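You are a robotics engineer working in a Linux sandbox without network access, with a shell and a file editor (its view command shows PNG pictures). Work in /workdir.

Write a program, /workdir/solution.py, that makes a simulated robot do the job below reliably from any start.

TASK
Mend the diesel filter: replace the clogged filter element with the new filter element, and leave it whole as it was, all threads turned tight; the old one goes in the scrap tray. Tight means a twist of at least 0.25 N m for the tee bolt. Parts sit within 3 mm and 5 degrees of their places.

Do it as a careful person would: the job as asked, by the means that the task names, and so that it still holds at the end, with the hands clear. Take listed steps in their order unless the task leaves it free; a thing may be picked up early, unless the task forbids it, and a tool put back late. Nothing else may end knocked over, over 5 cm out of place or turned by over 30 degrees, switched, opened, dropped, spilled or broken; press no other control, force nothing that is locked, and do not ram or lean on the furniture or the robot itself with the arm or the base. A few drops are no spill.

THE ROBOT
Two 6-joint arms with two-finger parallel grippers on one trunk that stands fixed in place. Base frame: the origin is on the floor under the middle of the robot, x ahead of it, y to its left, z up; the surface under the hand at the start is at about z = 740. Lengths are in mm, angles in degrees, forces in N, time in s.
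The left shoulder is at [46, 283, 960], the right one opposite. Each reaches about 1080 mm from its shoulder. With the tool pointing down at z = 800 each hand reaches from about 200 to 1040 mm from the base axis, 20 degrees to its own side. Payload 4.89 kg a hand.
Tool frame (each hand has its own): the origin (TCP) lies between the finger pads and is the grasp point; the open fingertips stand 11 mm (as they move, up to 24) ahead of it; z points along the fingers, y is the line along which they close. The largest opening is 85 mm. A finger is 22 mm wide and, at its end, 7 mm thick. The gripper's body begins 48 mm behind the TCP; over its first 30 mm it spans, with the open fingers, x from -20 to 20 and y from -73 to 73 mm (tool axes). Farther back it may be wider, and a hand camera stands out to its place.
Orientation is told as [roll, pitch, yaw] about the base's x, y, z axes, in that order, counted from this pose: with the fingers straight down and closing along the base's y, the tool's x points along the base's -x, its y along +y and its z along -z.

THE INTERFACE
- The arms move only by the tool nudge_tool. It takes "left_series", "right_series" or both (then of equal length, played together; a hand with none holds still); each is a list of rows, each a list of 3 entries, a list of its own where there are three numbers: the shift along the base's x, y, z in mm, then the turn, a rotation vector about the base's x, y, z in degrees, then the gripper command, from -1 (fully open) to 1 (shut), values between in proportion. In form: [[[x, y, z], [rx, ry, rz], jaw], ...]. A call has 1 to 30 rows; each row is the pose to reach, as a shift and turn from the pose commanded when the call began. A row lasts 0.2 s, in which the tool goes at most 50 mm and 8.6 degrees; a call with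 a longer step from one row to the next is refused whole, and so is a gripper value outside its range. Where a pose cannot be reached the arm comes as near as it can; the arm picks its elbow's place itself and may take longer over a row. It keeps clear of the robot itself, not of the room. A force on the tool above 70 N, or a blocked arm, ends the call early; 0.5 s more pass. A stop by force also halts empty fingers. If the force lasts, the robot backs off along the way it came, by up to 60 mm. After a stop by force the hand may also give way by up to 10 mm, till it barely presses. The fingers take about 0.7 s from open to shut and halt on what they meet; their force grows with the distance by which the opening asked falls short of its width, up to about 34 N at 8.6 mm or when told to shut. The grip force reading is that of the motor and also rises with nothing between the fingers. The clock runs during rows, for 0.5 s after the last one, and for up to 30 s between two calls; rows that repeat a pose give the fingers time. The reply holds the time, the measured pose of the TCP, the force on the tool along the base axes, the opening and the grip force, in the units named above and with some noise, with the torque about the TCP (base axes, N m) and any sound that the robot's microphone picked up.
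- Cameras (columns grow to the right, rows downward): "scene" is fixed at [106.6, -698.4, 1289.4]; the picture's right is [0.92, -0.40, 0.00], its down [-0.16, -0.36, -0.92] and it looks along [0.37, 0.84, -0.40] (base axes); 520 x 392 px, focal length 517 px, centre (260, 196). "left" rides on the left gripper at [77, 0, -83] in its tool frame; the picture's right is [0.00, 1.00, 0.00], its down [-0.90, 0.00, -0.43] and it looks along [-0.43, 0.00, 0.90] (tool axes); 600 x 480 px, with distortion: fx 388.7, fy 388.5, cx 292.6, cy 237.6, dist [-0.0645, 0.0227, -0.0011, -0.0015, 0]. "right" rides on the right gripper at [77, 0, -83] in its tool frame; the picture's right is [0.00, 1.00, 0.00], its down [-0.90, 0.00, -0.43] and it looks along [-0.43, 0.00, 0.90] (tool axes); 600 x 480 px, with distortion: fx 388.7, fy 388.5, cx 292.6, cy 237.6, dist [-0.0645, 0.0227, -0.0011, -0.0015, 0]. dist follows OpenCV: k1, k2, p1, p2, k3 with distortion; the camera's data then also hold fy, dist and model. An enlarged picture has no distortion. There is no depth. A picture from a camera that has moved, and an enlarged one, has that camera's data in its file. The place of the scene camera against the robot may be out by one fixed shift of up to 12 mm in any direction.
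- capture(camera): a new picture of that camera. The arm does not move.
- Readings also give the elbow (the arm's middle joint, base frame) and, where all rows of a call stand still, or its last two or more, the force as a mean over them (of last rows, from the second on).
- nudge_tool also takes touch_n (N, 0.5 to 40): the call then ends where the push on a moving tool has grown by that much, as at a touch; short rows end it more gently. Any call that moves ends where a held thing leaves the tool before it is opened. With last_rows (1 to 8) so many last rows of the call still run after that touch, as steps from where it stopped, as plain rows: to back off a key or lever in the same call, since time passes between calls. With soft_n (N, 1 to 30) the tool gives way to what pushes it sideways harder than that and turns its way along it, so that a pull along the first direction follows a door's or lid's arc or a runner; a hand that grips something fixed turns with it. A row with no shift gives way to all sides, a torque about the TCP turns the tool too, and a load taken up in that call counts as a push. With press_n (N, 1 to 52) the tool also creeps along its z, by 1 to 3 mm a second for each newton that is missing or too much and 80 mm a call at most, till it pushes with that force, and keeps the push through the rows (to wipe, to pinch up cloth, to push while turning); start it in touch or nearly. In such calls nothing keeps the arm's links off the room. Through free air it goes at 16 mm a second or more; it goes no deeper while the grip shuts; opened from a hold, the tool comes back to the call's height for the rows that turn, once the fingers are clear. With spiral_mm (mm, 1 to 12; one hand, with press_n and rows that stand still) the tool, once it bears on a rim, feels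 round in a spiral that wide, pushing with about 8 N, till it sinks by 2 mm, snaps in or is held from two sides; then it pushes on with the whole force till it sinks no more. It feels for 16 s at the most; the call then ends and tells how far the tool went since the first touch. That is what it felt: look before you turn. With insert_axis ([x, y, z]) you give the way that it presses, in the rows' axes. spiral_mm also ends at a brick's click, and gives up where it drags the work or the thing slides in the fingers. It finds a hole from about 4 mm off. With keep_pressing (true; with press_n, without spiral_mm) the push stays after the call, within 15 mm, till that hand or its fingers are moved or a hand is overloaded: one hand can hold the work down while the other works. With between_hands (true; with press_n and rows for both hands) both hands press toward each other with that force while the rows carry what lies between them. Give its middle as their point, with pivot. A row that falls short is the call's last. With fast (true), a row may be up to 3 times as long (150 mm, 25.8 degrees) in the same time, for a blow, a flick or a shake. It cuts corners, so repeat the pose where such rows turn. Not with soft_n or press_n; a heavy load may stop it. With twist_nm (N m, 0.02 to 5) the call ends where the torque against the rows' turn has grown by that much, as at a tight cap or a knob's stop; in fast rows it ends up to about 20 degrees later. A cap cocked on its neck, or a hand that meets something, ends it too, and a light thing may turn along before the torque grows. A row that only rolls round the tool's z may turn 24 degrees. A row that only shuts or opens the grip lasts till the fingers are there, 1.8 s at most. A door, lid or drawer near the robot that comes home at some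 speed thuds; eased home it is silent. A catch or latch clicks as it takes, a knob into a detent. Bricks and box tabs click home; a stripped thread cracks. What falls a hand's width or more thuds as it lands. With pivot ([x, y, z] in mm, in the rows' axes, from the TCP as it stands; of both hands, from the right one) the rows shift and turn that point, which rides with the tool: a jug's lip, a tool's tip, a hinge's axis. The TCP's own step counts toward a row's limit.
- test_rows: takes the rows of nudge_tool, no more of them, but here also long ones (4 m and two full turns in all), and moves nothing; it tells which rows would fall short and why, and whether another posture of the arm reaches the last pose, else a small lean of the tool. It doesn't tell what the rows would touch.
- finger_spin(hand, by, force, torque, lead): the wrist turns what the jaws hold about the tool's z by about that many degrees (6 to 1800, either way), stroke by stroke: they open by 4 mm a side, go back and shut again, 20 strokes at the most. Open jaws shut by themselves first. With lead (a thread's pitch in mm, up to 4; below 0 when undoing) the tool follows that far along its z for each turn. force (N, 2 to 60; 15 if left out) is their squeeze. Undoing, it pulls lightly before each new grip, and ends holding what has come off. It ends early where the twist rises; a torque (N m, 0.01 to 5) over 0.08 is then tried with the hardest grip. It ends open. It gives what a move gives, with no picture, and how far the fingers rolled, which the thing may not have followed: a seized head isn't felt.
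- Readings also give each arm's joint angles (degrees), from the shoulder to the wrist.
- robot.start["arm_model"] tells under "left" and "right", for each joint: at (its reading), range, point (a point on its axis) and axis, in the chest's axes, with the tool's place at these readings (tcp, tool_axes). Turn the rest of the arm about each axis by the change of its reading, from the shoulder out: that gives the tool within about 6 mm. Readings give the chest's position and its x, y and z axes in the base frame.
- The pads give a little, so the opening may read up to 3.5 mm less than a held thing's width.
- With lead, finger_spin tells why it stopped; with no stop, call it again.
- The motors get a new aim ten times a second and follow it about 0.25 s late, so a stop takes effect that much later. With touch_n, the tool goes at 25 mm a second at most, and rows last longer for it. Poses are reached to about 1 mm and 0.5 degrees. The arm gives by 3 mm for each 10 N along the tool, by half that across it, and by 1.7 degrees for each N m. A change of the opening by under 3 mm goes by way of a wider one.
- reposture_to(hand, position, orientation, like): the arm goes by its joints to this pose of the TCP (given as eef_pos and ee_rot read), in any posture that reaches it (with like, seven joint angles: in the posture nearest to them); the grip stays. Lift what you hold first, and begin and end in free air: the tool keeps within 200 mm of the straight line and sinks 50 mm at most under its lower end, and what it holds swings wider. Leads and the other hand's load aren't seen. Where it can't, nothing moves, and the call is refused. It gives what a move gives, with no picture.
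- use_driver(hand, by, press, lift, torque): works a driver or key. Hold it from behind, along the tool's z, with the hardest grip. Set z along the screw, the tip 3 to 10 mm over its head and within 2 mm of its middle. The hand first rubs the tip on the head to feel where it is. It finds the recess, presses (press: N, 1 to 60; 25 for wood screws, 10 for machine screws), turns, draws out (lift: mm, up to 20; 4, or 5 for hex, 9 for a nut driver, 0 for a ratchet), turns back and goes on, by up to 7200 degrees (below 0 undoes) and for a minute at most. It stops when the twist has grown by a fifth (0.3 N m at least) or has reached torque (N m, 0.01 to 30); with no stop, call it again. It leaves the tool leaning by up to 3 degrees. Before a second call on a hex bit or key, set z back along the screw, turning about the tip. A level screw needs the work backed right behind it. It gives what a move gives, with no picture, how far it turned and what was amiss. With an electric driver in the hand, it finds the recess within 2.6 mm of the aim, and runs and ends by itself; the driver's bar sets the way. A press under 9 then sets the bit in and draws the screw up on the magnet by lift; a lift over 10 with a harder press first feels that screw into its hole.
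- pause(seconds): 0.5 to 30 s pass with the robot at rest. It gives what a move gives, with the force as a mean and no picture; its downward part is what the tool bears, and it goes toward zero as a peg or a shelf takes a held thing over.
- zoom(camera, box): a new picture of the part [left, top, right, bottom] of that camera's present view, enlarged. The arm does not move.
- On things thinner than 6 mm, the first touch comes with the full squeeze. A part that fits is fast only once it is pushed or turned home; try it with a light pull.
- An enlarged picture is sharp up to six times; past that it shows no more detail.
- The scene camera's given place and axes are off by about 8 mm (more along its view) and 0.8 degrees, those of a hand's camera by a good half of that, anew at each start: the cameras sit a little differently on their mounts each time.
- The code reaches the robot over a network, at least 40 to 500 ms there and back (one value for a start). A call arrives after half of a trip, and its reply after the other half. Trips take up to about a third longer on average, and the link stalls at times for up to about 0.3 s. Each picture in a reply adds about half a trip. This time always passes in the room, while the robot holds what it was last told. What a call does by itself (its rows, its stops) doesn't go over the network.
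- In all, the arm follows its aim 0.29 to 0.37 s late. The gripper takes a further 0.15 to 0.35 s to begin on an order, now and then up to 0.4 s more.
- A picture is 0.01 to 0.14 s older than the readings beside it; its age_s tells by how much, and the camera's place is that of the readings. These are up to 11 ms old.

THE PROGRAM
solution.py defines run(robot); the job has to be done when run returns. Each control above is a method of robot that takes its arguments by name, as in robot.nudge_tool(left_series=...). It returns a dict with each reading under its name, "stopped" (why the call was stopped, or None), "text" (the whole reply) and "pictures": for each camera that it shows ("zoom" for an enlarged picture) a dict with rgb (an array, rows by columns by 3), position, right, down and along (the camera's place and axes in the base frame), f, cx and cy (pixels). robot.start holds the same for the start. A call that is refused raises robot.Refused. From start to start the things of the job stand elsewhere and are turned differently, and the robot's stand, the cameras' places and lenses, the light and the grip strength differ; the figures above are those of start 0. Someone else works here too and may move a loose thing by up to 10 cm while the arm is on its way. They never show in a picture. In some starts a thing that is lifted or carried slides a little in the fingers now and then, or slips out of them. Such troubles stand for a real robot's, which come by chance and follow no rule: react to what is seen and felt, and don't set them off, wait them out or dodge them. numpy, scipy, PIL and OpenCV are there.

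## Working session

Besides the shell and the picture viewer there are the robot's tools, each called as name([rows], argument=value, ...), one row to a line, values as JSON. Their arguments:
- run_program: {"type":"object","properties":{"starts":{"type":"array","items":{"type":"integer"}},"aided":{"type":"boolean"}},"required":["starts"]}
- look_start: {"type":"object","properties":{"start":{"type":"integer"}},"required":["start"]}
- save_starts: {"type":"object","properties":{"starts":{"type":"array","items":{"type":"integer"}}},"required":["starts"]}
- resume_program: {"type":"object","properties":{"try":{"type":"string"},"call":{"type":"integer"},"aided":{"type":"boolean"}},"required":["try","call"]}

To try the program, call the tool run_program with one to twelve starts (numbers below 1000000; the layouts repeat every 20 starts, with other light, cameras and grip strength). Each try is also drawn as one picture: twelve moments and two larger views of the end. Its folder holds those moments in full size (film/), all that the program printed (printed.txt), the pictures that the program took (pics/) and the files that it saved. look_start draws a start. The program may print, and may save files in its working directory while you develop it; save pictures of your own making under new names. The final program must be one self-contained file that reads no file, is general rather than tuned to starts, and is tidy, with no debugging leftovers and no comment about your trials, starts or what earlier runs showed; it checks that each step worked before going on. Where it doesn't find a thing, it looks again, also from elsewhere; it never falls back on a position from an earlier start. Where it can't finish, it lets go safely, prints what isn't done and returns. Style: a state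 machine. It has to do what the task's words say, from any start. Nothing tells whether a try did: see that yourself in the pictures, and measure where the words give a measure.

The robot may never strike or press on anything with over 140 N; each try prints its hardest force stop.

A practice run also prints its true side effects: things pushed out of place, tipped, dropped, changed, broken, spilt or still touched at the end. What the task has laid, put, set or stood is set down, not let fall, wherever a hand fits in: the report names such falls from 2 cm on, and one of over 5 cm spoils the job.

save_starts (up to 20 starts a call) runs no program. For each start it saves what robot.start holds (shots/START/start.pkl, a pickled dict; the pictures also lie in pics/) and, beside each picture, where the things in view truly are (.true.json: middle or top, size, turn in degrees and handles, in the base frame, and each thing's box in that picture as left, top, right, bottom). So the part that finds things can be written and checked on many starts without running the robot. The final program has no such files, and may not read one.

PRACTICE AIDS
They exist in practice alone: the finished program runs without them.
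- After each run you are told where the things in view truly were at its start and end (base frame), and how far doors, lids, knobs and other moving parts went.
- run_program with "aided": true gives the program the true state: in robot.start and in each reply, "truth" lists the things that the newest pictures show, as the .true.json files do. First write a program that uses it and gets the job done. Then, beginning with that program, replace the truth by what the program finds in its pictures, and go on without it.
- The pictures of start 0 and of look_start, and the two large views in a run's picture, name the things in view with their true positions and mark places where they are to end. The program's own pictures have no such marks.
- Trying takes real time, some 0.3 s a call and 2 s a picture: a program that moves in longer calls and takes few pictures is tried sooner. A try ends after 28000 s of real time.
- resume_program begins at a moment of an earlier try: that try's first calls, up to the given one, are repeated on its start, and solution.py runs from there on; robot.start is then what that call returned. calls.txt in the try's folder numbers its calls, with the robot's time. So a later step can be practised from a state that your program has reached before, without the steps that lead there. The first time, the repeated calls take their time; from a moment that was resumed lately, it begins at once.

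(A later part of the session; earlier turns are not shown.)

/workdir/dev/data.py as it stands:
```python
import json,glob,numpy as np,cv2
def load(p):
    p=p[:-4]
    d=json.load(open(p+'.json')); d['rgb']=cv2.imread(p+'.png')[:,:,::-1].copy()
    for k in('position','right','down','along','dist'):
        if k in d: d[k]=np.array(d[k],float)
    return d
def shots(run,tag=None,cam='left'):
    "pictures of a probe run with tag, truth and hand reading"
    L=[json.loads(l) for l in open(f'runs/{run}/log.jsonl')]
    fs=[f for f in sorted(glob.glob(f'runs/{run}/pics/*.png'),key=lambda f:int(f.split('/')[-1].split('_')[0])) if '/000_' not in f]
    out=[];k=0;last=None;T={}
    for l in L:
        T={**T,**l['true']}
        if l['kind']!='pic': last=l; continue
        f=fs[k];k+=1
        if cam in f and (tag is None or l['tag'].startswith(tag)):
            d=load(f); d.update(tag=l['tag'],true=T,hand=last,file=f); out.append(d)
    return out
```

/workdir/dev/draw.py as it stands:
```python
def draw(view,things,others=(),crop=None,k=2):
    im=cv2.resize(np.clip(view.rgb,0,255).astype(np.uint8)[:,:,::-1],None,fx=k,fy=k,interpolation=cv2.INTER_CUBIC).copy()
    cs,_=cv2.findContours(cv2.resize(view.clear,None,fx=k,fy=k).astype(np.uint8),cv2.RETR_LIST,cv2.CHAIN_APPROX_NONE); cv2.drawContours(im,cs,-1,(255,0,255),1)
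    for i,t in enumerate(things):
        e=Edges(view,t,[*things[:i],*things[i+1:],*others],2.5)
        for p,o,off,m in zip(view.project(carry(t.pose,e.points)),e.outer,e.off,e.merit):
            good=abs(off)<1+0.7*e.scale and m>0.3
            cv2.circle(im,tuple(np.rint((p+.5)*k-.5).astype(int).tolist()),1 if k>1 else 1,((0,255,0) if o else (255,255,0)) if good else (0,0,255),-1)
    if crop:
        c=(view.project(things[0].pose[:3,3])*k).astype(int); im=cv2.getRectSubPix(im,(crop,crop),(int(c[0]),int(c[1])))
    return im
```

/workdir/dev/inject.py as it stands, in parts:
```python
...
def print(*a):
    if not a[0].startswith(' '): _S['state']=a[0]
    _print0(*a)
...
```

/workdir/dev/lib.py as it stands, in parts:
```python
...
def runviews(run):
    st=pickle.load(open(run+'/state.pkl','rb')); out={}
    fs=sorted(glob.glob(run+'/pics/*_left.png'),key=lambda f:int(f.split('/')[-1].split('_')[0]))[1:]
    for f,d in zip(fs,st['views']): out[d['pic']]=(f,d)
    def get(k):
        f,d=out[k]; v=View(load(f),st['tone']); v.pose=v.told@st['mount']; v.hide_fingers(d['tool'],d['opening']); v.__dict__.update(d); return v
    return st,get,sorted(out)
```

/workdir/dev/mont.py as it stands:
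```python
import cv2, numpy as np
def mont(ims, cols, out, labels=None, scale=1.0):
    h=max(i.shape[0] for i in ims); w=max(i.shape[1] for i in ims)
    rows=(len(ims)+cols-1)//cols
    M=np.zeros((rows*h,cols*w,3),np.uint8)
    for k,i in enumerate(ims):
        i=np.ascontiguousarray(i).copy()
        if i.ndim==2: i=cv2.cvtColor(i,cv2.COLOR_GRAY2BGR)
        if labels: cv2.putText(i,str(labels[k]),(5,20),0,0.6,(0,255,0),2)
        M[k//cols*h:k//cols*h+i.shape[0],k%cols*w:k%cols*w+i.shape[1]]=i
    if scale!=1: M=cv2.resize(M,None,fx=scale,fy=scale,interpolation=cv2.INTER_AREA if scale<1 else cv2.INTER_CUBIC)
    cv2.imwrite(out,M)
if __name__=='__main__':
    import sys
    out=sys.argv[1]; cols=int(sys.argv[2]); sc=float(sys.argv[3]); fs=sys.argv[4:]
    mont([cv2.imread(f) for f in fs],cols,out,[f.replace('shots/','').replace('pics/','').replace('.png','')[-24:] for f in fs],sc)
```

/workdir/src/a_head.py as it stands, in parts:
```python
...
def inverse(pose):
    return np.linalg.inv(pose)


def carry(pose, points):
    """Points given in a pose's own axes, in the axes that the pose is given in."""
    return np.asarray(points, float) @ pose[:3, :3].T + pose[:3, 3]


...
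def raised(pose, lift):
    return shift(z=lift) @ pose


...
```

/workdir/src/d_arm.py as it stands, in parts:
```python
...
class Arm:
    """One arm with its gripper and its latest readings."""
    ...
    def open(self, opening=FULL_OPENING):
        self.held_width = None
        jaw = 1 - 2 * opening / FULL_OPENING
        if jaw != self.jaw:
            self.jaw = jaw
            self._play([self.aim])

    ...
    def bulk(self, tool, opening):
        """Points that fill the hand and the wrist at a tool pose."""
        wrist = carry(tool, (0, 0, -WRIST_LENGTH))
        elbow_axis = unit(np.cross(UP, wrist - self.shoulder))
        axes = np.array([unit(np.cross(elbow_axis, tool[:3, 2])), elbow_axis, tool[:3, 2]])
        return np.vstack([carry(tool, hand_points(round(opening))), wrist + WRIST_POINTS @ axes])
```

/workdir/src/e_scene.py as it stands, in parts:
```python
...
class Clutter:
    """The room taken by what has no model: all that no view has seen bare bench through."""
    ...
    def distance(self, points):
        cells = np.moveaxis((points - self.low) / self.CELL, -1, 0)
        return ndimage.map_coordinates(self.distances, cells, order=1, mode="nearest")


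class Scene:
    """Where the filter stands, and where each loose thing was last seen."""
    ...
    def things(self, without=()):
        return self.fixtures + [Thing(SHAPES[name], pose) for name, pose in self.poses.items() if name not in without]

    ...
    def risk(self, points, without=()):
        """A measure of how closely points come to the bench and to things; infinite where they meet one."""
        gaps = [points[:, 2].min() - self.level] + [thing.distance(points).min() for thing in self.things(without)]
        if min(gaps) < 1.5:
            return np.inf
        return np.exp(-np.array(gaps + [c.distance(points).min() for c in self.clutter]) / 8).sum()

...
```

run_program(starts=[8,204,205,206,207,209,210,211,212,213,214,215], aided=true)

```text
start 8: the program ran to its end; ended at 654 s after 291 calls; force stops 0; side effects: none; picture: runs/027_start8/film.png
truly, at the start (base frame, mm): new filter element middle [512.0, -43.0, 776.0], turned 173.0 degrees; filter lid middle [520.0, 140.0, 880.0], turned -90.0 degrees; tee bolt middle [520.0, 140.0, 887.0], turned -90.0 degrees; scrap tray top [370.0, -15.0, 744.0], turned -90.0 degrees; yellow plug middle [498.0, -137.0, 748.0], turned -90.0 degrees; feeder arm middle [359.0, 433.0, 773.0], turned -70.0 degrees; yellow plug middle [498.0, -233.0, 748.0], turned -90.0 degrees; top nut middle [465.0, 475.0, 750.0], turned -90.0 degrees; drive shaft middle [355.0, 518.0, 802.0], turned -90.0 degrees; jaw crown middle [575.0, 475.0, 750.0], turned -90.0 degrees; red plug middle [498.0, -302.0, 748.0], turned -90.0 degrees; yellow lead middle [385.0, -185.0, 743.0]; parts block middle [355.0, 515.0, 763.0], turned -90.0 degrees; wiring chart middle [776.0, -350.0, 873.0],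 turned -90.0 degrees; scrap tray middle [370.0, -15.0, 752.0], turned -90.0 degrees; thrust washer middle [355.0, 590.0, 764.0], turned -90.0 degrees
truly, at the end (base frame, mm): filter lid middle [521.0, 140.0, 880.0], turned -90.0 degrees; tee bolt middle [520.0, 140.0, 887.0], turned 63.0 degrees; clogged filter element middle [369.0, -14.0, 780.0], turned -90.0 degrees; scrap tray top [370.0, -15.0, 744.0], turned -90.0 degrees; scrap tray middle [370.0, -15.0, 752.0], turned -90.0 degrees; yellow plug middle [498.0, -137.0, 748.0], turned -90.0 degrees; yellow lead middle [385.0, -185.0, 743.0]; yellow plug middle [498.0, -233.0, 748.0], turned -90.0 degrees; red plug middle [498.0, -398.0, 748.0], turned -90.0 degrees
Done: the filter is mended.

start 204: the program ran to its end; ended at 496 s after 206 calls; force stops 0; side effects: none; picture: runs/027_start204/film.png
truly, at the start (base frame, mm): new filter element middle [460.0, -67.0, 776.0], turned -68.0 degrees; filter lid middle [470.0, 140.0, 880.0], turned -90.0 degrees; tee bolt middle [470.0, 140.0, 887.0], turned -90.0 degrees; scrap tray top [320.0, -15.0, 744.0], turned -90.0 degrees; yellow plug middle [448.0, -137.0, 748.0], turned -90.0 degrees; yellow plug middle [448.0, -233.0, 748.0], turned -90.0 degrees; jaw crown middle [525.0, 475.0, 750.0], turned -90.0 degrees; leaflet middle [714.0, 645.0, 873.0], turned -90.0 degrees; leaflet middle [693.0, 185.0, 873.0], turned -86.0 degrees; wiring chart middle [726.0, -350.0, 873.0], turned -90.0 degrees; red plug middle [448.0, -302.0, 748.0], turned -90.0 degrees; yellow lead middle [335.0, -185.0, 743.0]; top nut middle [415.0, 475.0, 750.0], turned -90.0 degrees; scrap tray middle [320.0, -15.0, 752.0], turned -90.0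 degrees; red plug middle [448.0, -398.0, 748.0], turned -90.0 degrees; feeder arm middle [309.0, 433.0, 773.0], turned -70.0 degrees
truly, at the end (base frame, mm): new filter element middle [594.0, -53.0, 766.0], turned 2.0 degrees; filter lid middle [470.0, 320.0, 776.0], turned -90.0 degrees; tee bolt middle [470.0, 321.0, 793.0], turned 92.0 degrees; clogged filter element middle [320.0, -14.0, 780.0], turned -90.0 degrees; scrap tray top [320.0, -15.0, 744.0], turned -90.0 degrees; yellow plug middle [448.0, -137.0, 748.0], turned -90.0 degrees; leaflet middle [693.0, 185.0, 873.0], turned -86.0 degrees; yellow plug middle [448.0, -233.0, 748.0], turned -90.0 degrees; wiring chart middle [726.0, -350.0, 873.0], turned -90.0 degrees; red plug middle [448.0, -302.0, 748.0], turned -90.0 degrees; scrap tray middle [320.0, -15.0, 752.0], turned -90.0 degrees; yellow lead middle [335.0, -185.0, 743.0]; red plug middle [448.0, -398.0, 748.0], turned -90.0 degrees
  setback: the part slipped out of the fingers
  setback: the hand met something on its way to the new element
  setback: the hand met something on its way to the new element
  setback: the hand met something on its way to the new element
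  setback: the arm fell short of its aim
Not done: the new element is not in the housing; the lid is not back on; the tee bolt has not been tightened

start 205: the program ran to its end; ended at 617 s after 245 calls; force stops 0; side effects: none; picture: runs/027_start205/film.png
truly, at the start (base frame, mm): new filter element middle [559.0, -9.0, 776.0], turned -33.0 degrees; filter lid middle [570.0, 190.0, 880.0], turned -90.0 degrees; tee bolt middle [570.0, 190.0, 887.0], turned -90.0 degrees; scrap tray top [420.0, 35.0, 744.0], turned -90.0 degrees; jaw crown middle [625.0, 525.0, 750.0], turned -90.0 degrees; top nut middle [515.0, 525.0, 750.0], turned -90.0 degrees; yellow plug middle [548.0, -87.0, 748.0], turned -90.0 degrees; drive shaft middle [405.0, 568.0, 802.0], turned -90.0 degrees; feeder arm middle [409.0, 483.0, 773.0], turned -70.0 degrees; yellow plug middle [549.0, -183.0, 748.0], turned -90.0 degrees; scrap tray middle [420.0, 35.0, 752.0], turned -90.0 degrees; yellow lead middle [435.0, -135.0, 743.0]; parts block middle [405.0, 565.0, 763.0], turned -90.0 degrees; leaflet middle [813.0, 695.0, 873.0], turned -90.0 degrees; leaflet middle [799.0, 243.0, 873.0], turned -84.0 degrees; red plug middle [549.0, -252.0, 748.0], turned -90.0 degrees
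truly, at the end (base frame, mm): filter lid middle [569.0, 190.0, 880.0], turned -90.0 degrees; tee bolt middle [570.0, 190.0, 887.0], turned 62.0 degrees; clogged filter element middle [420.0, 34.0, 780.0], turned -84.0 degrees; scrap tray top [420.0, 35.0, 744.0], turned -90.0 degrees; scrap tray middle [420.0, 35.0, 752.0], turned -90.0 degrees; yellow plug middle [548.0, -87.0, 748.0], turned -90.0 degrees; yellow lead middle [435.0, -135.0, 743.0]; yellow plug middle [549.0, -183.0, 748.0], turned -90.0 degrees
Done: the filter is mended.

start 206: the program ran to its end; ended at 572 s after 247 calls; force stops 0; side effects: none; picture: runs/027_start206/film.png
truly, at the start (base frame, mm): new filter element middle [566.0, -58.0, 776.0], turned 137.0 degrees; filter lid middle [570.0, 140.0, 880.0], turned -90.0 degrees; tee bolt middle [570.0, 140.0, 887.0], turned -90.0 degrees; scrap tray top [420.0, -15.0, 744.0], turned -90.0 degrees; yellow plug middle [548.0, -137.0, 748.0], turned -90.0 degrees; yellow plug middle [548.0, -233.0, 748.0], turned -90.0 degrees; yellow lead middle [435.0, -185.0, 743.0]; red plug middle [548.0, -302.0, 748.0], turned -90.0 degrees; jaw crown middle [625.0, 475.0, 750.0], turned -90.0 degrees; scrap tray middle [420.0, -15.0, 752.0], turned -90.0 degrees; top nut middle [515.0, 475.0, 750.0], turned -90.0 degrees; red lead middle [435.0, -350.0, 743.0]; red plug middle [548.0, -398.0, 748.0], turned -90.0 degrees; leaflet middle [814.0, 645.0, 873.0], turned -90.0 degrees; wiring chart middle [826.0, -350.0, 873.0], turned -90.0 degrees
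truly, at the end (base frame, mm): filter lid middle [571.0, 140.0, 880.0], turned -90.0 degrees; tee bolt middle [570.0, 140.0, 887.0], turned 70.0 degrees; clogged filter element middle [420.0, -15.0, 780.0], turned -90.0 degrees; scrap tray top [420.0, -15.0, 744.0], turned -90.0 degrees; scrap tray middle [420.0, -15.0, 752.0], turned -90.0 degrees; yellow plug middle [548.0, -137.0, 748.0], turned -90.0 degrees; yellow lead middle [435.0, -185.0, 743.0]; yellow plug middle [548.0, -233.0, 748.0], turned -90.0 degrees; red plug middle [548.0, -398.0, 748.0], turned -90.0 degrees
Done: the filter is mended.

start 207: the program ran to its end; ended at 579 s after 247 calls; force stops 0; side effects: none; picture: runs/027_start207/film.png
truly, at the start (base frame, mm): new filter element middle [554.0, -19.0, 776.0], turned 152.0 degrees; filter lid middle [520.0, 140.0, 880.0], turned -90.0 degrees; tee bolt middle [520.0, 140.0, 887.0], turned -90.0 degrees; scrap tray top [370.0, -15.0, 744.0], turned -90.0 degrees; leaflet middle [728.0, 156.0, 873.0], turned -94.0 degrees; yellow plug middle [498.0, -137.0, 748.0], turned -90.0 degrees; feeder arm middle [359.0, 433.0, 773.0], turned -70.0 degrees; yellow plug middle [498.0, -233.0, 748.0], turned -90.0 degrees; top nut middle [465.0, 475.0, 750.0], turned -90.0 degrees; drive shaft middle [355.0, 518.0, 802.0], turned -90.0 degrees; jaw crown middle [575.0, 475.0, 750.0], turned -90.0 degrees; yellow lead middle [385.0, -185.0, 743.0]; red plug middle [498.0, -302.0, 748.0], turned -90.0 degrees; scrap tray middle [370.0, -15.0, 752.0], turned -90.0 degrees
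truly, at the end (base frame, mm): filter lid middle [521.0, 140.0, 880.0], turned -90.0 degrees; tee bolt middle [520.0, 140.0, 887.0], turned 65.0 degrees; clogged filter element middle [371.0, -15.0, 780.0], turned -95.0 degrees; scrap tray top [370.0, -15.0, 744.0], turned -90.0 degrees; scrap tray middle [370.0, -15.0, 752.0], turned -90.0 degrees; yellow plug middle [498.0, -137.0, 748.0], turned -90.0 degrees; yellow lead middle [385.0, -185.0, 743.0]; red plug middle [498.0, -398.0, 748.0], turned -90.0 degrees; yellow plug middle [498.0, -233.0, 748.0], turned -90.0 degrees
Done: the filter is mended.

start 209: the program ran to its end; ended at 655 s after 280 calls; force stops 0; side effects: none; picture: runs/027_start209/film.png
truly, at the start (base frame, mm): new filter element middle [540.0, -100.0, 776.0], turned -32.0 degrees; filter lid middle [470.0, 90.0, 880.0], turned -90.0 degrees; tee bolt middle [470.0, 90.0, 887.0], turned -90.0 degrees; scrap tray top [320.0, -65.0, 744.0], turned -90.0 degrees; yellow plug middle [448.0, -187.0, 748.0], turned -90.0 degrees; yellow plug middle [448.0, -283.0, 748.0], turned -90.0 degrees; wiring chart middle [726.0, -400.0, 873.0], turned -90.0 degrees; red plug middle [448.0, -352.0, 748.0], turned -90.0 degrees; yellow lead middle [335.0, -235.0, 743.0]
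truly, at the end (base frame, mm): filter lid middle [471.0, 90.0, 880.0], turned -90.0 degrees; tee bolt middle [470.0, 90.0, 887.0], turned -110.0 degrees; clogged filter element middle [320.0, -65.0, 780.0], turned -90.0 degrees; scrap tray top [320.0, -65.0, 744.0], turned -90.0 degrees; scrap tray middle [320.0, -65.0, 752.0], turned -90.0 degrees; yellow plug middle [448.0, -187.0, 748.0], turned -90.0 degrees; yellow lead middle [335.0, -235.0, 743.0]; red plug middle [448.0, -448.0, 748.0], turned -90.0 degrees; yellow plug middle [448.0, -283.0, 748.0], turned -90.0 degrees; red plug middle [448.0, -352.0, 748.0], turned -90.0 degrees; wiring chart middle [726.0, -400.0, 873.0], turned -90.0 degrees; red lead middle [335.0, -400.0, 743.0]
  setback: something holds the lid back
Done: the filter is mended.

start 210: the program ran to its end; ended at 642 s after 246 calls; force stops 0; side effects: none; picture: runs/027_start210/film.png
truly, at the start (base frame, mm): new filter element middle [465.0, -121.0, 776.0], turned 107.0 degrees; filter lid middle [470.0, 90.0, 880.0], turned -90.0 degrees; tee bolt middle [470.0, 90.0, 887.0], turned -90.0 degrees; scrap tray top [320.0, -65.0, 744.0], turned -90.0 degrees; yellow plug middle [448.0, -187.0, 748.0], turned -90.0 degrees; yellow plug middle [448.0, -283.0, 748.0], turned -90.0 degrees; leaflet middle [687.0, 81.0, 873.0], turned -91.0 degrees; red plug middle [448.0, -352.0, 748.0], turned -90.0 degrees; wiring chart middle [726.0, -400.0, 873.0], turned -90.0 degrees; yellow lead middle [335.0, -235.0, 743.0]; jaw crown middle [525.0, 425.0, 750.0], turned -90.0 degrees; scrap tray middle [320.0, -65.0, 752.0], turned -90.0 degrees; leaflet middle [714.0, 595.0, 873.0], turned -90.0 degrees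; red plug middle [448.0, -448.0, 748.0], turned -90.0 degrees; top nut middle [415.0, 425.0, 750.0], turned -90.0 degrees
truly, at the end (base frame, mm): filter lid middle [470.0, 90.0, 880.0], turned -90.0 degrees; tee bolt middle [470.0, 90.0, 887.0], turned 63.0 degrees; clogged filter element middle [321.0, -66.0, 780.0], turned -90.0 degrees; scrap tray top [320.0, -65.0, 744.0], turned -90.0 degrees; scrap tray middle [320.0, -65.0, 752.0], turned -90.0 degrees; yellow plug middle [448.0, -187.0, 748.0], turned -90.0 degrees; yellow lead middle [335.0, -235.0, 743.0]; red plug middle [448.0, -448.0, 748.0], turned -90.0 degrees; yellow plug middle [448.0, -283.0, 748.0], turned -90.0 degrees; red plug middle [448.0, -352.0, 748.0], turned -90.0 degrees; wiring chart middle [726.0, -400.0, 873.0], turned -90.0 degrees
Done: the filter is mended.

start 211: the program ran to its end; ended at 579 s after 246 calls; force stops 0; side effects: none; picture: runs/027_start211/film.png
truly, at the start (base frame, mm): new filter element middle [454.0, -124.0, 776.0], turned -132.0 degrees; filter lid middle [470.0, 40.0, 880.0], turned -90.0 degrees; tee bolt middle [470.0, 40.0, 887.0], turned -90.0 degrees; scrap tray top [320.0, -115.0, 744.0], turned -90.0 degrees; leaflet middle [667.0, 89.0, 873.0], turned -77.0 degrees; yellow plug middle [448.0, -237.0, 748.0], turned -90.0 degrees
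truly, at the end (base frame, mm): filter lid middle [470.0, 40.0, 880.0], turned -90.0 degrees; tee bolt middle [470.0, 40.0, 887.0], turned 66.0 degrees; clogged filter element middle [320.0, -115.0, 780.0], turned -90.0 degrees; scrap tray top [320.0, -115.0, 744.0], turned -90.0 degrees; scrap tray middle [320.0, -115.0, 752.0], turned -90.0 degrees; yellow plug middle [448.0, -237.0, 748.0], turned -90.0 degrees; yellow lead middle [335.0, -285.0, 743.0]; red plug middle [448.0, -498.0, 748.0], turned -90.0 degrees; red plug middle [448.0, -402.0, 748.0], turned -90.0 degrees; yellow plug middle [448.0, -333.0, 748.0], turned -90.0 degrees; wiring chart middle [726.0, -450.0, 873.0], turned -90.0 degrees; red lead middle [335.0, -450.0, 743.0]
Done: the filter is mended.

start 212: the program ran to its end; ended at 731 s after 280 calls; force stops 0; side effects: none; picture: runs/027_start212/film.png
truly, at the start (base frame, mm): new filter element middle [551.0, -93.0, 776.0], turned -37.0 degrees; filter lid middle [470.0, 90.0, 880.0], turned -90.0 degrees; tee bolt middle [470.0, 90.0, 887.0], turned -90.0 degrees; scrap tray top [320.0, -65.0, 744.0], turned -90.0 degrees; yellow plug middle [448.0, -187.0, 748.0], turned -90.0 degrees; leaflet middle [714.0, 90.0, 873.0], turned -90.0 degrees; yellow plug middle [448.0, -283.0, 748.0], turned -90.0 degrees; feeder arm middle [309.0, 383.0, 773.0], turned -70.0 degrees; jaw crown middle [525.0, 425.0, 750.0], turned -90.0 degrees
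truly, at the end (base frame, mm): filter lid middle [470.0, 90.0, 880.0], turned -90.0 degrees; tee bolt middle [470.0, 90.0, 887.0], turned -121.0 degrees; clogged filter element middle [321.0, -64.0, 780.0], turned -90.0 degrees; scrap tray middle [320.0, -65.0, 752.0], turned -90.0 degrees; yellow plug middle [448.0, -187.0, 748.0], turned -90.0 degrees; yellow lead middle [335.0, -235.0, 743.0]; red plug middle [448.0, -448.0, 748.0], turned -90.0 degrees; yellow plug middle [448.0, -283.0, 748.0], turned -90.0 degrees; red plug middle [448.0, -352.0, 748.0], turned -90.0 degrees; wiring chart middle [726.0, -400.0, 873.0], turned -90.0 degrees; red lead middle [335.0, -400.0, 743.0]
  setback: something holds the lid back
Done: the filter is mended.

start 213: the program ran to its end; ended at 616 s after 247 calls; force stops 0; side effects: none; picture: runs/027_start213/film.png
truly, at the start (base frame, mm): new filter element middle [549.0, -57.0, 776.0], turned -83.0 degrees; filter lid middle [470.0, 90.0, 880.0], turned -90.0 degrees; tee bolt middle [470.0, 90.0, 887.0], turned -90.0 degrees; scrap tray top [320.0, -65.0, 744.0], turned -90.0 degrees; yellow plug middle [448.0, -187.0, 748.0], turned -90.0 degrees; yellow plug middle [448.0, -283.0, 748.0], turned -90.0 degrees; red plug middle [448.0, -352.0, 748.0], turned -90.0 degrees; wiring chart middle [726.0, -400.0, 873.0], turned -90.0 degrees; yellow lead middle [335.0, -235.0, 743.0]; leaflet middle [701.0, 86.0, 873.0], turned -91.0 degrees; scrap tray middle [320.0, -65.0, 752.0], turned -90.0 degrees
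truly, at the end (base frame, mm): filter lid middle [471.0, 90.0, 880.0], turned -90.0 degrees; tee bolt middle [470.0, 90.0, 887.0], turned 65.0 degrees; clogged filter element middle [320.0, -64.0, 780.0], turned -90.0 degrees; scrap tray top [320.0, -65.0, 744.0], turned -90.0 degrees; scrap tray middle [320.0, -65.0, 752.0], turned -90.0 degrees; yellow plug middle [448.0, -187.0, 748.0], turned -90.0 degrees; yellow lead middle [335.0, -235.0, 743.0]; red plug middle [448.0, -448.0, 748.0], turned -90.0 degrees; yellow plug middle [448.0, -283.0, 748.0], turned -90.0 degrees; red plug middle [448.0, -352.0, 748.0], turned -90.0 degrees; red lead middle [335.0, -400.0, 743.0]; wiring chart middle [726.0, -400.0, 873.0], turned -90.0 degrees
Done: the filter is mended.

start 214: the program ran to its end; ended at 582 s after 248 calls; force stops 0; side effects: none; picture: runs/027_start214/film.png
truly, at the start (base frame, mm): new filter element middle [467.0, -71.0, 776.0], turned -112.0 degrees; filter lid middle [470.0, 90.0, 880.0], turned -90.0 degrees; tee bolt middle [470.0, 90.0, 887.0], turned -90.0 degrees; scrap tray top [320.0, -65.0, 744.0], turned -90.0 degrees; wiring chart middle [726.0, -400.0, 873.0], turned -90.0 degrees; yellow plug middle [448.0, -187.0, 748.0], turned -90.0 degrees; yellow plug middle [448.0, -283.0, 748.0], turned -90.0 degrees; jaw crown middle [525.0, 425.0, 750.0], turned -90.0 degrees; top nut middle [415.0, 425.0, 750.0], turned -90.0 degrees; leaflet middle [693.0, 85.0, 873.0], turned -98.0 degrees; red plug middle [448.0, -352.0, 748.0], turned -90.0 degrees
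truly, at the end (base frame, mm): filter lid middle [471.0, 90.0, 880.0], turned -90.0 degrees; tee bolt middle [470.0, 90.0, 887.0], turned 60.0 degrees; clogged filter element middle [320.0, -65.0, 780.0], turned -90.0 degrees; scrap tray top [320.0, -65.0, 744.0], turned -90.0 degrees; scrap tray middle [320.0, -65.0, 752.0], turned -90.0 degrees; yellow plug middle [448.0, -187.0, 748.0], turned -90.0 degrees; yellow lead middle [335.0, -235.0, 743.0]; red plug middle [448.0, -448.0, 748.0], turned -90.0 degrees; yellow plug middle [448.0, -283.0, 748.0], turned -90.0 degrees; red plug middle [448.0, -352.0, 748.0], turned -90.0 degrees; red lead middle [335.0, -400.0, 743.0]; wiring chart middle [726.0, -400.0, 873.0], turned -90.0 degrees
Done: the filter is mended.

start 215: the program ran to its end; ended at 612 s after 274 calls; force stops 0; side effects: none; picture: runs/027_start215/film.png
truly, at the start (base frame, mm): new filter element middle [457.0, -112.0, 776.0], turned -64.0 degrees; filter lid middle [470.0, 40.0, 880.0], turned -90.0 degrees; tee bolt middle [470.0, 40.0, 887.0], turned -90.0 degrees; scrap tray top [320.0, -115.0, 744.0], turned -90.0 degrees; wiring chart middle [726.0, -450.0, 873.0], turned -90.0 degrees; leaflet middle [685.0, 48.0, 873.0], turned -92.0 degrees; jaw crown middle [525.0, 375.0, 750.0], turned -90.0 degrees; yellow plug middle [449.0, -333.0, 748.0], turned -90.0 degrees; leaflet middle [713.0, 545.0, 873.0], turned -90.0 degrees; yellow plug middle [449.0, -237.0, 748.0], turned -90.0 degrees; red plug middle [449.0, -402.0, 748.0], turned -90.0 degrees
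truly, at the end (base frame, mm): filter lid middle [470.0, 39.0, 880.0], turned -89.0 degrees; tee bolt middle [470.0, 40.0, 887.0], turned 62.0 degrees; clogged filter element middle [320.0, -115.0, 780.0], turned -83.0 degrees; scrap tray top [320.0, -115.0, 744.0], turned -90.0 degrees; scrap tray middle [320.0, -115.0, 752.0], turned -90.0 degrees; yellow plug middle [449.0, -237.0, 748.0], turned -90.0 degrees; yellow lead middle [336.0, -285.0, 743.0]; red plug middle [449.0, -498.0, 748.0], turned -90.0 degrees; red plug middle [449.0, -402.0, 748.0], turned -90.0 degrees; yellow plug middle [449.0, -333.0, 748.0], turned -90.0 degrees; wiring chart middle [726.0, -450.0, 873.0], turned -90.0 degrees; red lead middle [336.0, -450.0, 743.0]
  setback: the part slipped out of the fingers
Done: the filter is mended.
```

```bash
cd /workdir && sed -n '/## fit new/,$p' runs/027_start204/log.txt | grep -v "test_rows every\|picture\|confirm [lt]\|confirm clog\|see_bolt" | cut -c1-200 | sed -n '8,48p;80,100p'
```

```text
144 363.6 2  [458.7, -67.3, 797.1] [-0.1, -0.2, -5.8] F [-0.02, 0.14, 0.09] T 0.0 o 54.2   new [460, -67, 776]y-69t0
145 366.5 9 {'touch_n': 9.0} [459.1, -67.3, 812.8] [-0.1, -0.2, -5.8] F [-1.7, 0.3, -1.4] T 0.0 o 54.2   new [460, -67, 792]y-69t0
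146 369.5 9  [459.3, -67.9, 931.8] [0.3, 0.1, -5.8] F [0.3, -0.6, 0.6] T -0.01 o 53.3   new [460, -68, 882]y-72t1
147 372.7 14  [467.4, 101.4, 933.3] [-0.4, -0.1, -5.7] F [0.0, 0.0, -0.3] T -0.01 o 0.2 ): the held thing left the tool;  new [587, -46, 767]y-7t90
##   setback: the part slipped out of the fingers
## recover
148 pause  new [594, -53, 766]y2t90
149 378.3 8  [467.3, 100.2, 1019.8] [-0.5, -0.1, -5.7] F [-0.2, 0.0, 0.2] T -0.02 o 0.2   
150 380.4 1  [467.4, 100.2, 1019.8] [-0.5, -0.1, -5.7] F [0.17, -0.09, 0.15] T -0.02 o 84.6   
## survey
152 384.0 11  [359.7, 359.0, 1129.4] [0.1, 0.1, -0.2] F [0.0, -0.5, 0.4] T -0.02 o 84.6   
155 388.0 9  [329.7, 139.5, 1130.0] [0.1, 0.1, -0.2] F [-0.4, 0.9, 1.0] T -0.02 o 84.6   
158 391.8 9  [349.6, -80.3, 1129.3] [0.1, 0.1, -0.2] F [-0.2, 0.0, -0.8] T -0.01 o 84.6   
    confirm new element NOT THERE 0.00/0.63 0.00/0.63 (0.3s)
    search new element [593.8, -53.1, 765.2] tilt 89.4 yaw 177 err [-0.2, -0.1, -0.8] true tilt 90 0.77/0.58 [] (7.7s)
161 405.9 11  [594.5, -53.7, 969.1] [0.0, 0.2, 60.2] F [0.3, 0.4, -0.4] T -0.02 o 84.6   
164 411.8 19  [594.8, -53.0, 969.7] [-0.2, 0.1, -60.0] F [0.0, 0.0, 0.4] T 0.0 o 84.6   
    search new element [593.6, -52.9, 765.1] tilt 90.4 yaw -178 err [-0.4, 0.1, -0.9] true tilt 90 0.89/1.00 [0.89] (0.9s)
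## fit new element
    plan (21, 0, 54, 85) pick [-88.0, 45.0, 2.0] put [-58.0, -38.0, -24.0] at [470.0, -39.7, 776.0] (0.3s)
167 418.2 13  [594.4, -73.5, 892.6] [-0.2, 44.7, -88.0] F [-0.5, -0.8, 0.1] T 0.03 o 84.6   
168 420.3 5  [594.0, -73.8, 832.2] [-0.2, 44.7, -87.9] F [-0.1, 0.5, 0.1] T 0.01 o 84.6   
    confirm new element [593.8, -53.4, 767.2] tilt 89.6 yaw -88 err [-0.2, -0.4, 1.2] true tilt 90 0.95/1.00 0.95/1.00 (0.1s)
170 422.9 4  [595.6, -74.5, 823.7] [0.2, 43.9, -87.9] F [-1.9, 2.2, 4.0] T -0.11 o 84.6   
171 424.5 22 {'touch_n': 4.0} [595.2, -75.4, 823.1] [0.2, 43.5, -88.0] F [-0.7, 0.1, 2.5] T 0.01 o 84.6 : the force on the tool changed   
##   setback: the hand met something on its way to the new element
## recover
172 pause  
173 431.1 13  [594.3, -73.4, 1020.5] [0.2, 44.6, -87.9] F [-0.3, 0.3, -0.7] T 0.02 o 84.6   
## survey
175 436.6 20  [360.2, 361.2, 1129.0] [0.0, 0.9, -0.2] F [0.2, -0.4, 0.5] T 0.01 o 84.6   
178 440.5 9  [328.1, 140.2, 1130.4] [0.0, 0.9, -0.2] F [0.6, -1.3, 0.3] T -0.02 o 84.6   
181 444.4 9  [348.7, -80.9, 1130.9] [-0.1, 0.4, -0.2] F [0.0, 0.3, -0.3] T 0.01 o 84.6   
    confirm new element [592.8, -52.7, 767.2] tilt 89.6 yaw -88 err [-1.2, 0.3, 1.2] true tilt 90 0.76/0.57 0.76/0.57 (0.2s)
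## fit new element
    plan (21, 0, 54, 85) pick [-88.0, 45.0, 1.0] put [-58.0, -38.0, -24.0] at [470.0, -39.7, 776.0] (0.4s)
184 452.9 20  [593.3, -73.4, 886.0] [0.2, 45.1, -88.0] F [0.8, 0.0, -0.3] T 0.03 o 84.6   
185 455.0 5  [594.5, -74.2, 833.7] [0.0, 45.0, -88.3] F [0.8, -0.8, 0.0] T -0.01 o 84.6   
    confirm new element [593.7, -53.4, 767.2] tilt 89.6 yaw -88 err [-0.3, -0.4, 1.2] true tilt 90 0.91/1.00 0.91/1.00 (0.1s)
187 457.5 4  [595.1, -75.0, 824.1] [0.1, 44.1, -88.3] F [-1.1, 1.3, 5.3] T -0.09 o 84.6   
188 459.2 22 {'touch_n': 4.0} [595.2, -75.5, 823.8] [-0.1, 44.0, -88.6] F [-0.2, 1.9, 1.9] T -0.04 o 84.6 : the force on the tool changed   
```

```bash
cd /workdir && for s in 209 212; do grep "holds the lid" -B25 runs/027_start$s/log.txt | cut -c1-170 | grep  "bolt\[\|touch_n': 9"; done; grep "slipped" -B4 runs/027_start215/log.txt | cut -c1-200
```

```text
94 221.0 13 {'twist_nm': 2.0} [470.6, 90.1, 954.8] [-0.1, 0.0, 89.9] F [0.01, -0.1, -1.58] T -0.05 o 22.1   lid[471, 91, 880]y-90t0 bolt[470, 91, 899]y91t0
95 222.7 4  [469.9, 89.9, 950.3] [0.0, 0.0, 89.9] F [-1.4, -2.4, -1.7] T -0.02 o 22.1   lid[470, 90, 880]y-90t0 bolt[470, 90, 895]y87t0
108 245.4 9 {'touch_n': 9.0} [470.4, 90.6, 931.8] [0.0, 0.0, 75.1] F [-0.7, 0.1, -4.2] T -0.03 o 32.7 : the force on the tool changed   lid[470, 89, 888]y-90t0
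94 246.2 13 {'twist_nm': 2.0} [469.5, 91.8, 956.6] [0.0, 0.3, 90.1] F [0.65, -1.02, -1.34] T 0.02 o 21.9   lid[470, 92, 880]y-91t0 bolt[469, 93, 900]y92t0
95 248.1 4  [470.1, 89.6, 951.9] [0.1, 0.4, 90.0] F [-0.5, -3.8, 1.3] T -0.02 o 21.9   lid[470, 91, 880]y-91t0 bolt[470, 90, 895]y92t0
108 277.9 9 {'touch_n': 9.0} [469.9, 89.7, 931.5] [0.0, -0.2, -75.0] F [0.8, -0.6, -1.8] T 0.03 o 32.8 : the force on the tool changed   lid[470, 91, 887]y-91t0
    confirm lid [470.0, 220.2, 775.8] tilt 0.0 yaw 0 err [0.0, 0.2, -0.2] true tilt 0 0.86/0.78 0.86/0.78 (0.1s)
165 366.6 2  [469.6, 220.2, 820.1] [0.1, 0.0, -74.8] F [-0.55, 0.09, 4.27] T -0.01 o 32.9   bolt[469, 219, 793]y99t0
166 369.1 9 {'touch_n': 9.0} [469.6, 220.7, 833.3] [0.1, -0.1, -74.8] F [-0.4, -0.6, -3.5] T 0.04 o 32.9   lid[470, 221, 789]y-90t0 bolt[470, 220, 796]y99t0
167 371.5 12  [468.6, 221.8, 941.3] [0.2, 0.0, -74.7] F [-0.3, 0.2, 0.7] T -0.02 o 0.0 : the held thing left the tool;   lid[479, 219, 776]y-89t0 bolt[480, 219, 793]y93t6
##   setback: the part slipped out of the fingers
```

```bash
cd /workdir && ls runs/027_start204/film; tail -22 runs/027_start204/log.txt | cut -c1-200; python - <<'E'
import sys,glob,cv2; sys.path.insert(0,'dev')
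from mont import mont
fs=sorted(glob.glob('runs/027_start204/film/*'))
mont([cv2.imread(f) for f in fs[-6:-2]],2,'view/f204.png',scale=1.2)
E
```

```text
00_0s.png
01_20s.png
02_50s.png
03_79s.png
04_106s.png
05_136s.png
06_163s.png
07_209s.png
08_260s.png
09_325s.png
10_406s.png
11_496s.png
197 test_rows every row is in reach 
198 479.2 9  [350.8, -78.3, 1129.0] [-0.2, 0.7, 0.3] F [-0.7, -1.0, 0.1] T -0.02 o 84.9   
199 picture 39 
    confirm lid [469.7, 321.0, 776.0] tilt 0.0 yaw 0 err [-0.3, 1.0, -0.0] true tilt 0 0.93/0.55 0.93/0.55 (0.2s)
    see_bolt_in_lid bolt [470.4, 320.8, 794.3] tilt 0.0 yaw 91 err [0.4, -0.2, 1.3] true tilt 0 0.70 (0.8s)
    confirm tray [320.0, -15.0, 752.0] tilt 0.0 yaw -0 err [-0.0, 0.0, -0.0] true tilt 0 0.80/0.74 0.79/0.74 (0.2s)
    confirm clogged element [319.3, -14.2, 780.0] tilt 0.0 yaw 0 err [-0.7, -0.2, -0.0] true tilt 0 0.88/0.63 0.88/0.63 (0.2s)
    confirm new element [593.0, -53.0, 767.2] tilt 89.6 yaw -88 err [-1.0, -0.0, 1.2] true tilt 90 0.74/0.57 0.74/0.57 (0.2s)
## fit new element
200 test_rows every row is in reach 
    plan (21, 0, 54, 85) pick [-88.0, 45.0, 1.0] put [-58.0, -38.0, -24.0] at [470.0, -39.7, 776.0] (0.3s)
201 487.2 20  [592.5, -74.2, 892.7] [0.2, 45.0, -88.4] F [0.1, -0.5, 0.9] T -0.01 o 84.9   
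202 489.3 5  [592.5, -74.3, 832.9] [0.2, 45.0, -88.4] F [0.0, -0.6, 0.0] T 0.0 o 84.9   
203 picture 40 
    confirm new element [593.7, -53.5, 767.2] tilt 89.6 yaw -88 err [-0.3, -0.5, 1.2] true tilt 90 0.98/1.00 0.97/1.00 (0.1s)
204 492.0 4  [595.0, -74.5, 824.1] [0.4, 44.2, -88.0] F [-0.1, 1.1, 4.9] T -0.1 o 84.9   
205 493.6 22 {'touch_n': 4.0} [594.7, -74.5, 823.6] [0.6, 43.8, -87.7] F [0.2, -1.2, 1.8] T 0.03 o 84.9 : the force on the tool changed   
##   setback: the hand met something on its way to the new element
## withdraw
206 496.3 11  [594.6, -72.1, 1031.2] [0.2, 44.3, -88.0] F [0.1, -0.8, -0.1] T -0.02 o 84.9   
##   setback: the arm fell short of its aim
## Not done: the new element is not in the housing; the lid is not back on; the tee bolt has not been tightened
```

View /workdir/view/f204.png

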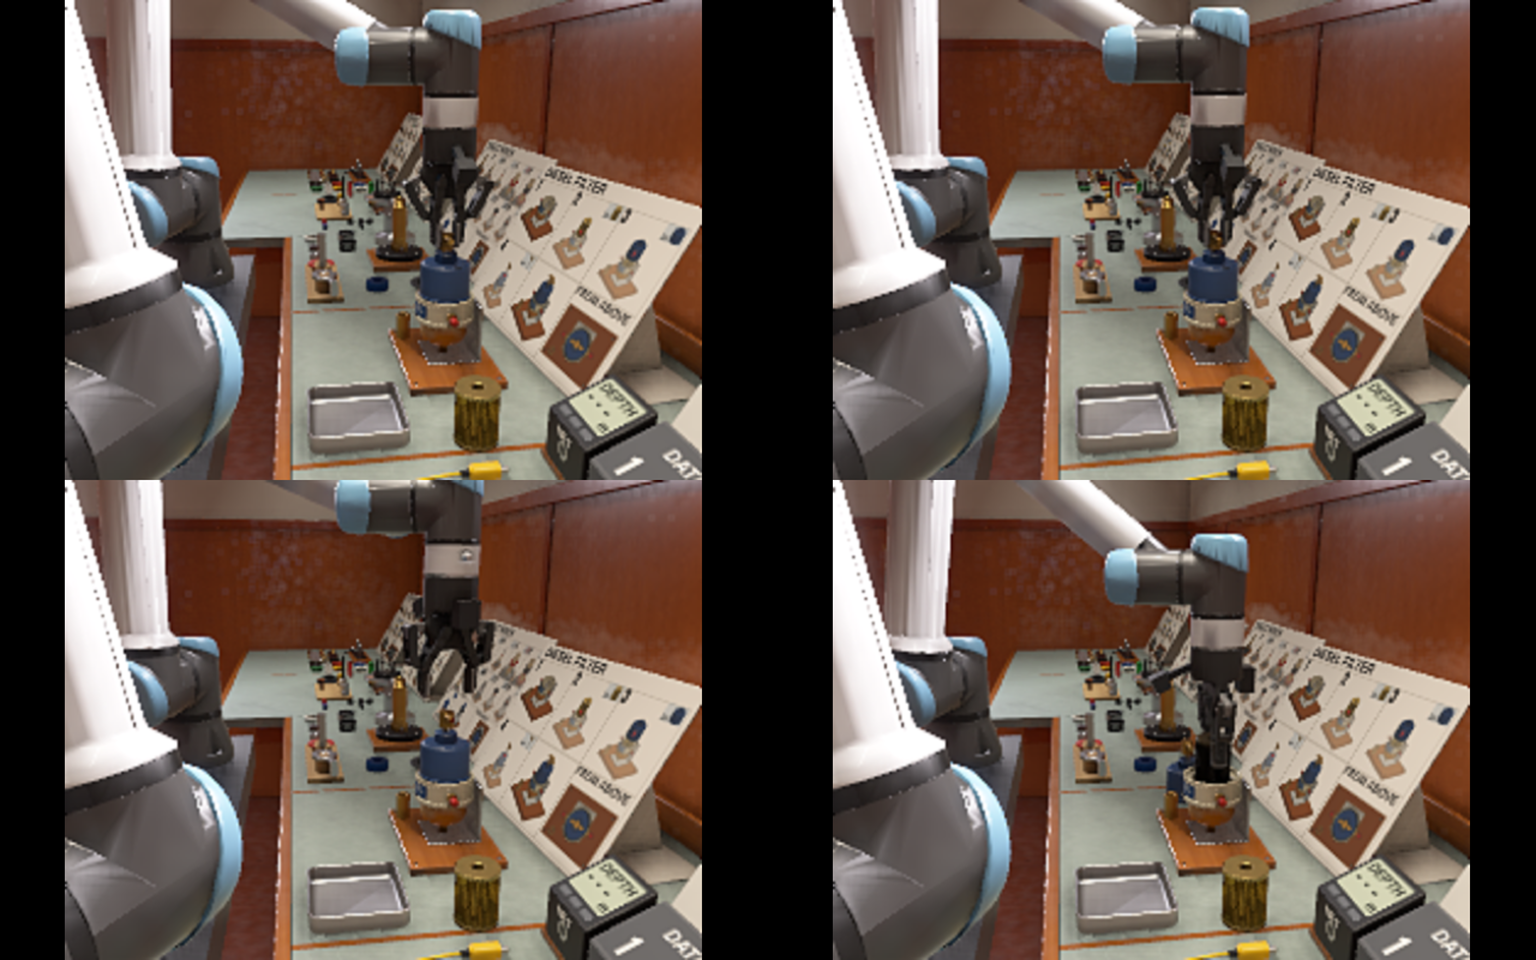

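```bash
cd /workdir && cat > /tmp/t4.py <<'E'
exec(open('dev/lib.py').read())
import types
def scene_at(run,k):
    st,get,keys=runviews(run); sc=Scene(st['foot']); sc.poses=dict(get(15).poses)
    sc.clutter=[Clutter([get(i) for i in range(2,11)],sc.foot,sc.things())]; sc.poses=dict(get(k).poses); return sc,get
sc,get=scene_at('runs/027_start204',40)
c=sc.clutter[0]
arm=Arm.__new__(Arm); arm.shoulder=np.array([46,283,960.])
tool=raised(get(40).tool,-9)
for dz in (0,-55):
    P=arm.bulk(raised(tool,dz),85); d=c.distance(P); i=d.argmin(); print(dz,d[i],P[i],carry(inverse(raised(tool,dz)),P[i]), sc.risk(P,['new element']))
im=cv2.applyColorMap((c.heights/280*255).clip(0,255).astype(np.uint8),cv2.COLORMAP_JET); im[c.bare]=255; im=cv2.resize(im,None,fx=5,fy=5,interpolation=cv2.INTER_NEAREST)
for p in arm.bulk(tool,85): cv2.circle(im,(int((p[1]-c.low[1])/6*5),int((p[0]-c.low[0])/6*5)),1,(0,0,0),-1)
print(c.low, carry(tool,(0,0,-242)))
mont([cv2.resize(x,(640,480)) for x in (im,get(39).rgb[...,::-1].astype(np.uint8),get(40).rgb[...,::-1].astype(np.uint8),cv2.imread('runs/027_start204/film/11_496s.png'))],2,'view/c204.png')
E
python /tmp/t4.py
```

```text
0 -11.857007786875492 [ 632.74 -165.51  862.46] [-38.   38.  -92.4] 4.402492876901785
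-55 -39.393772961098634 [ 575.11 -179.43  794.31] [-56. -20. -92.] 137.77363150710917
[ 140.03 -339.66  739.99] [ 596.43 -245.38  995.02]
```

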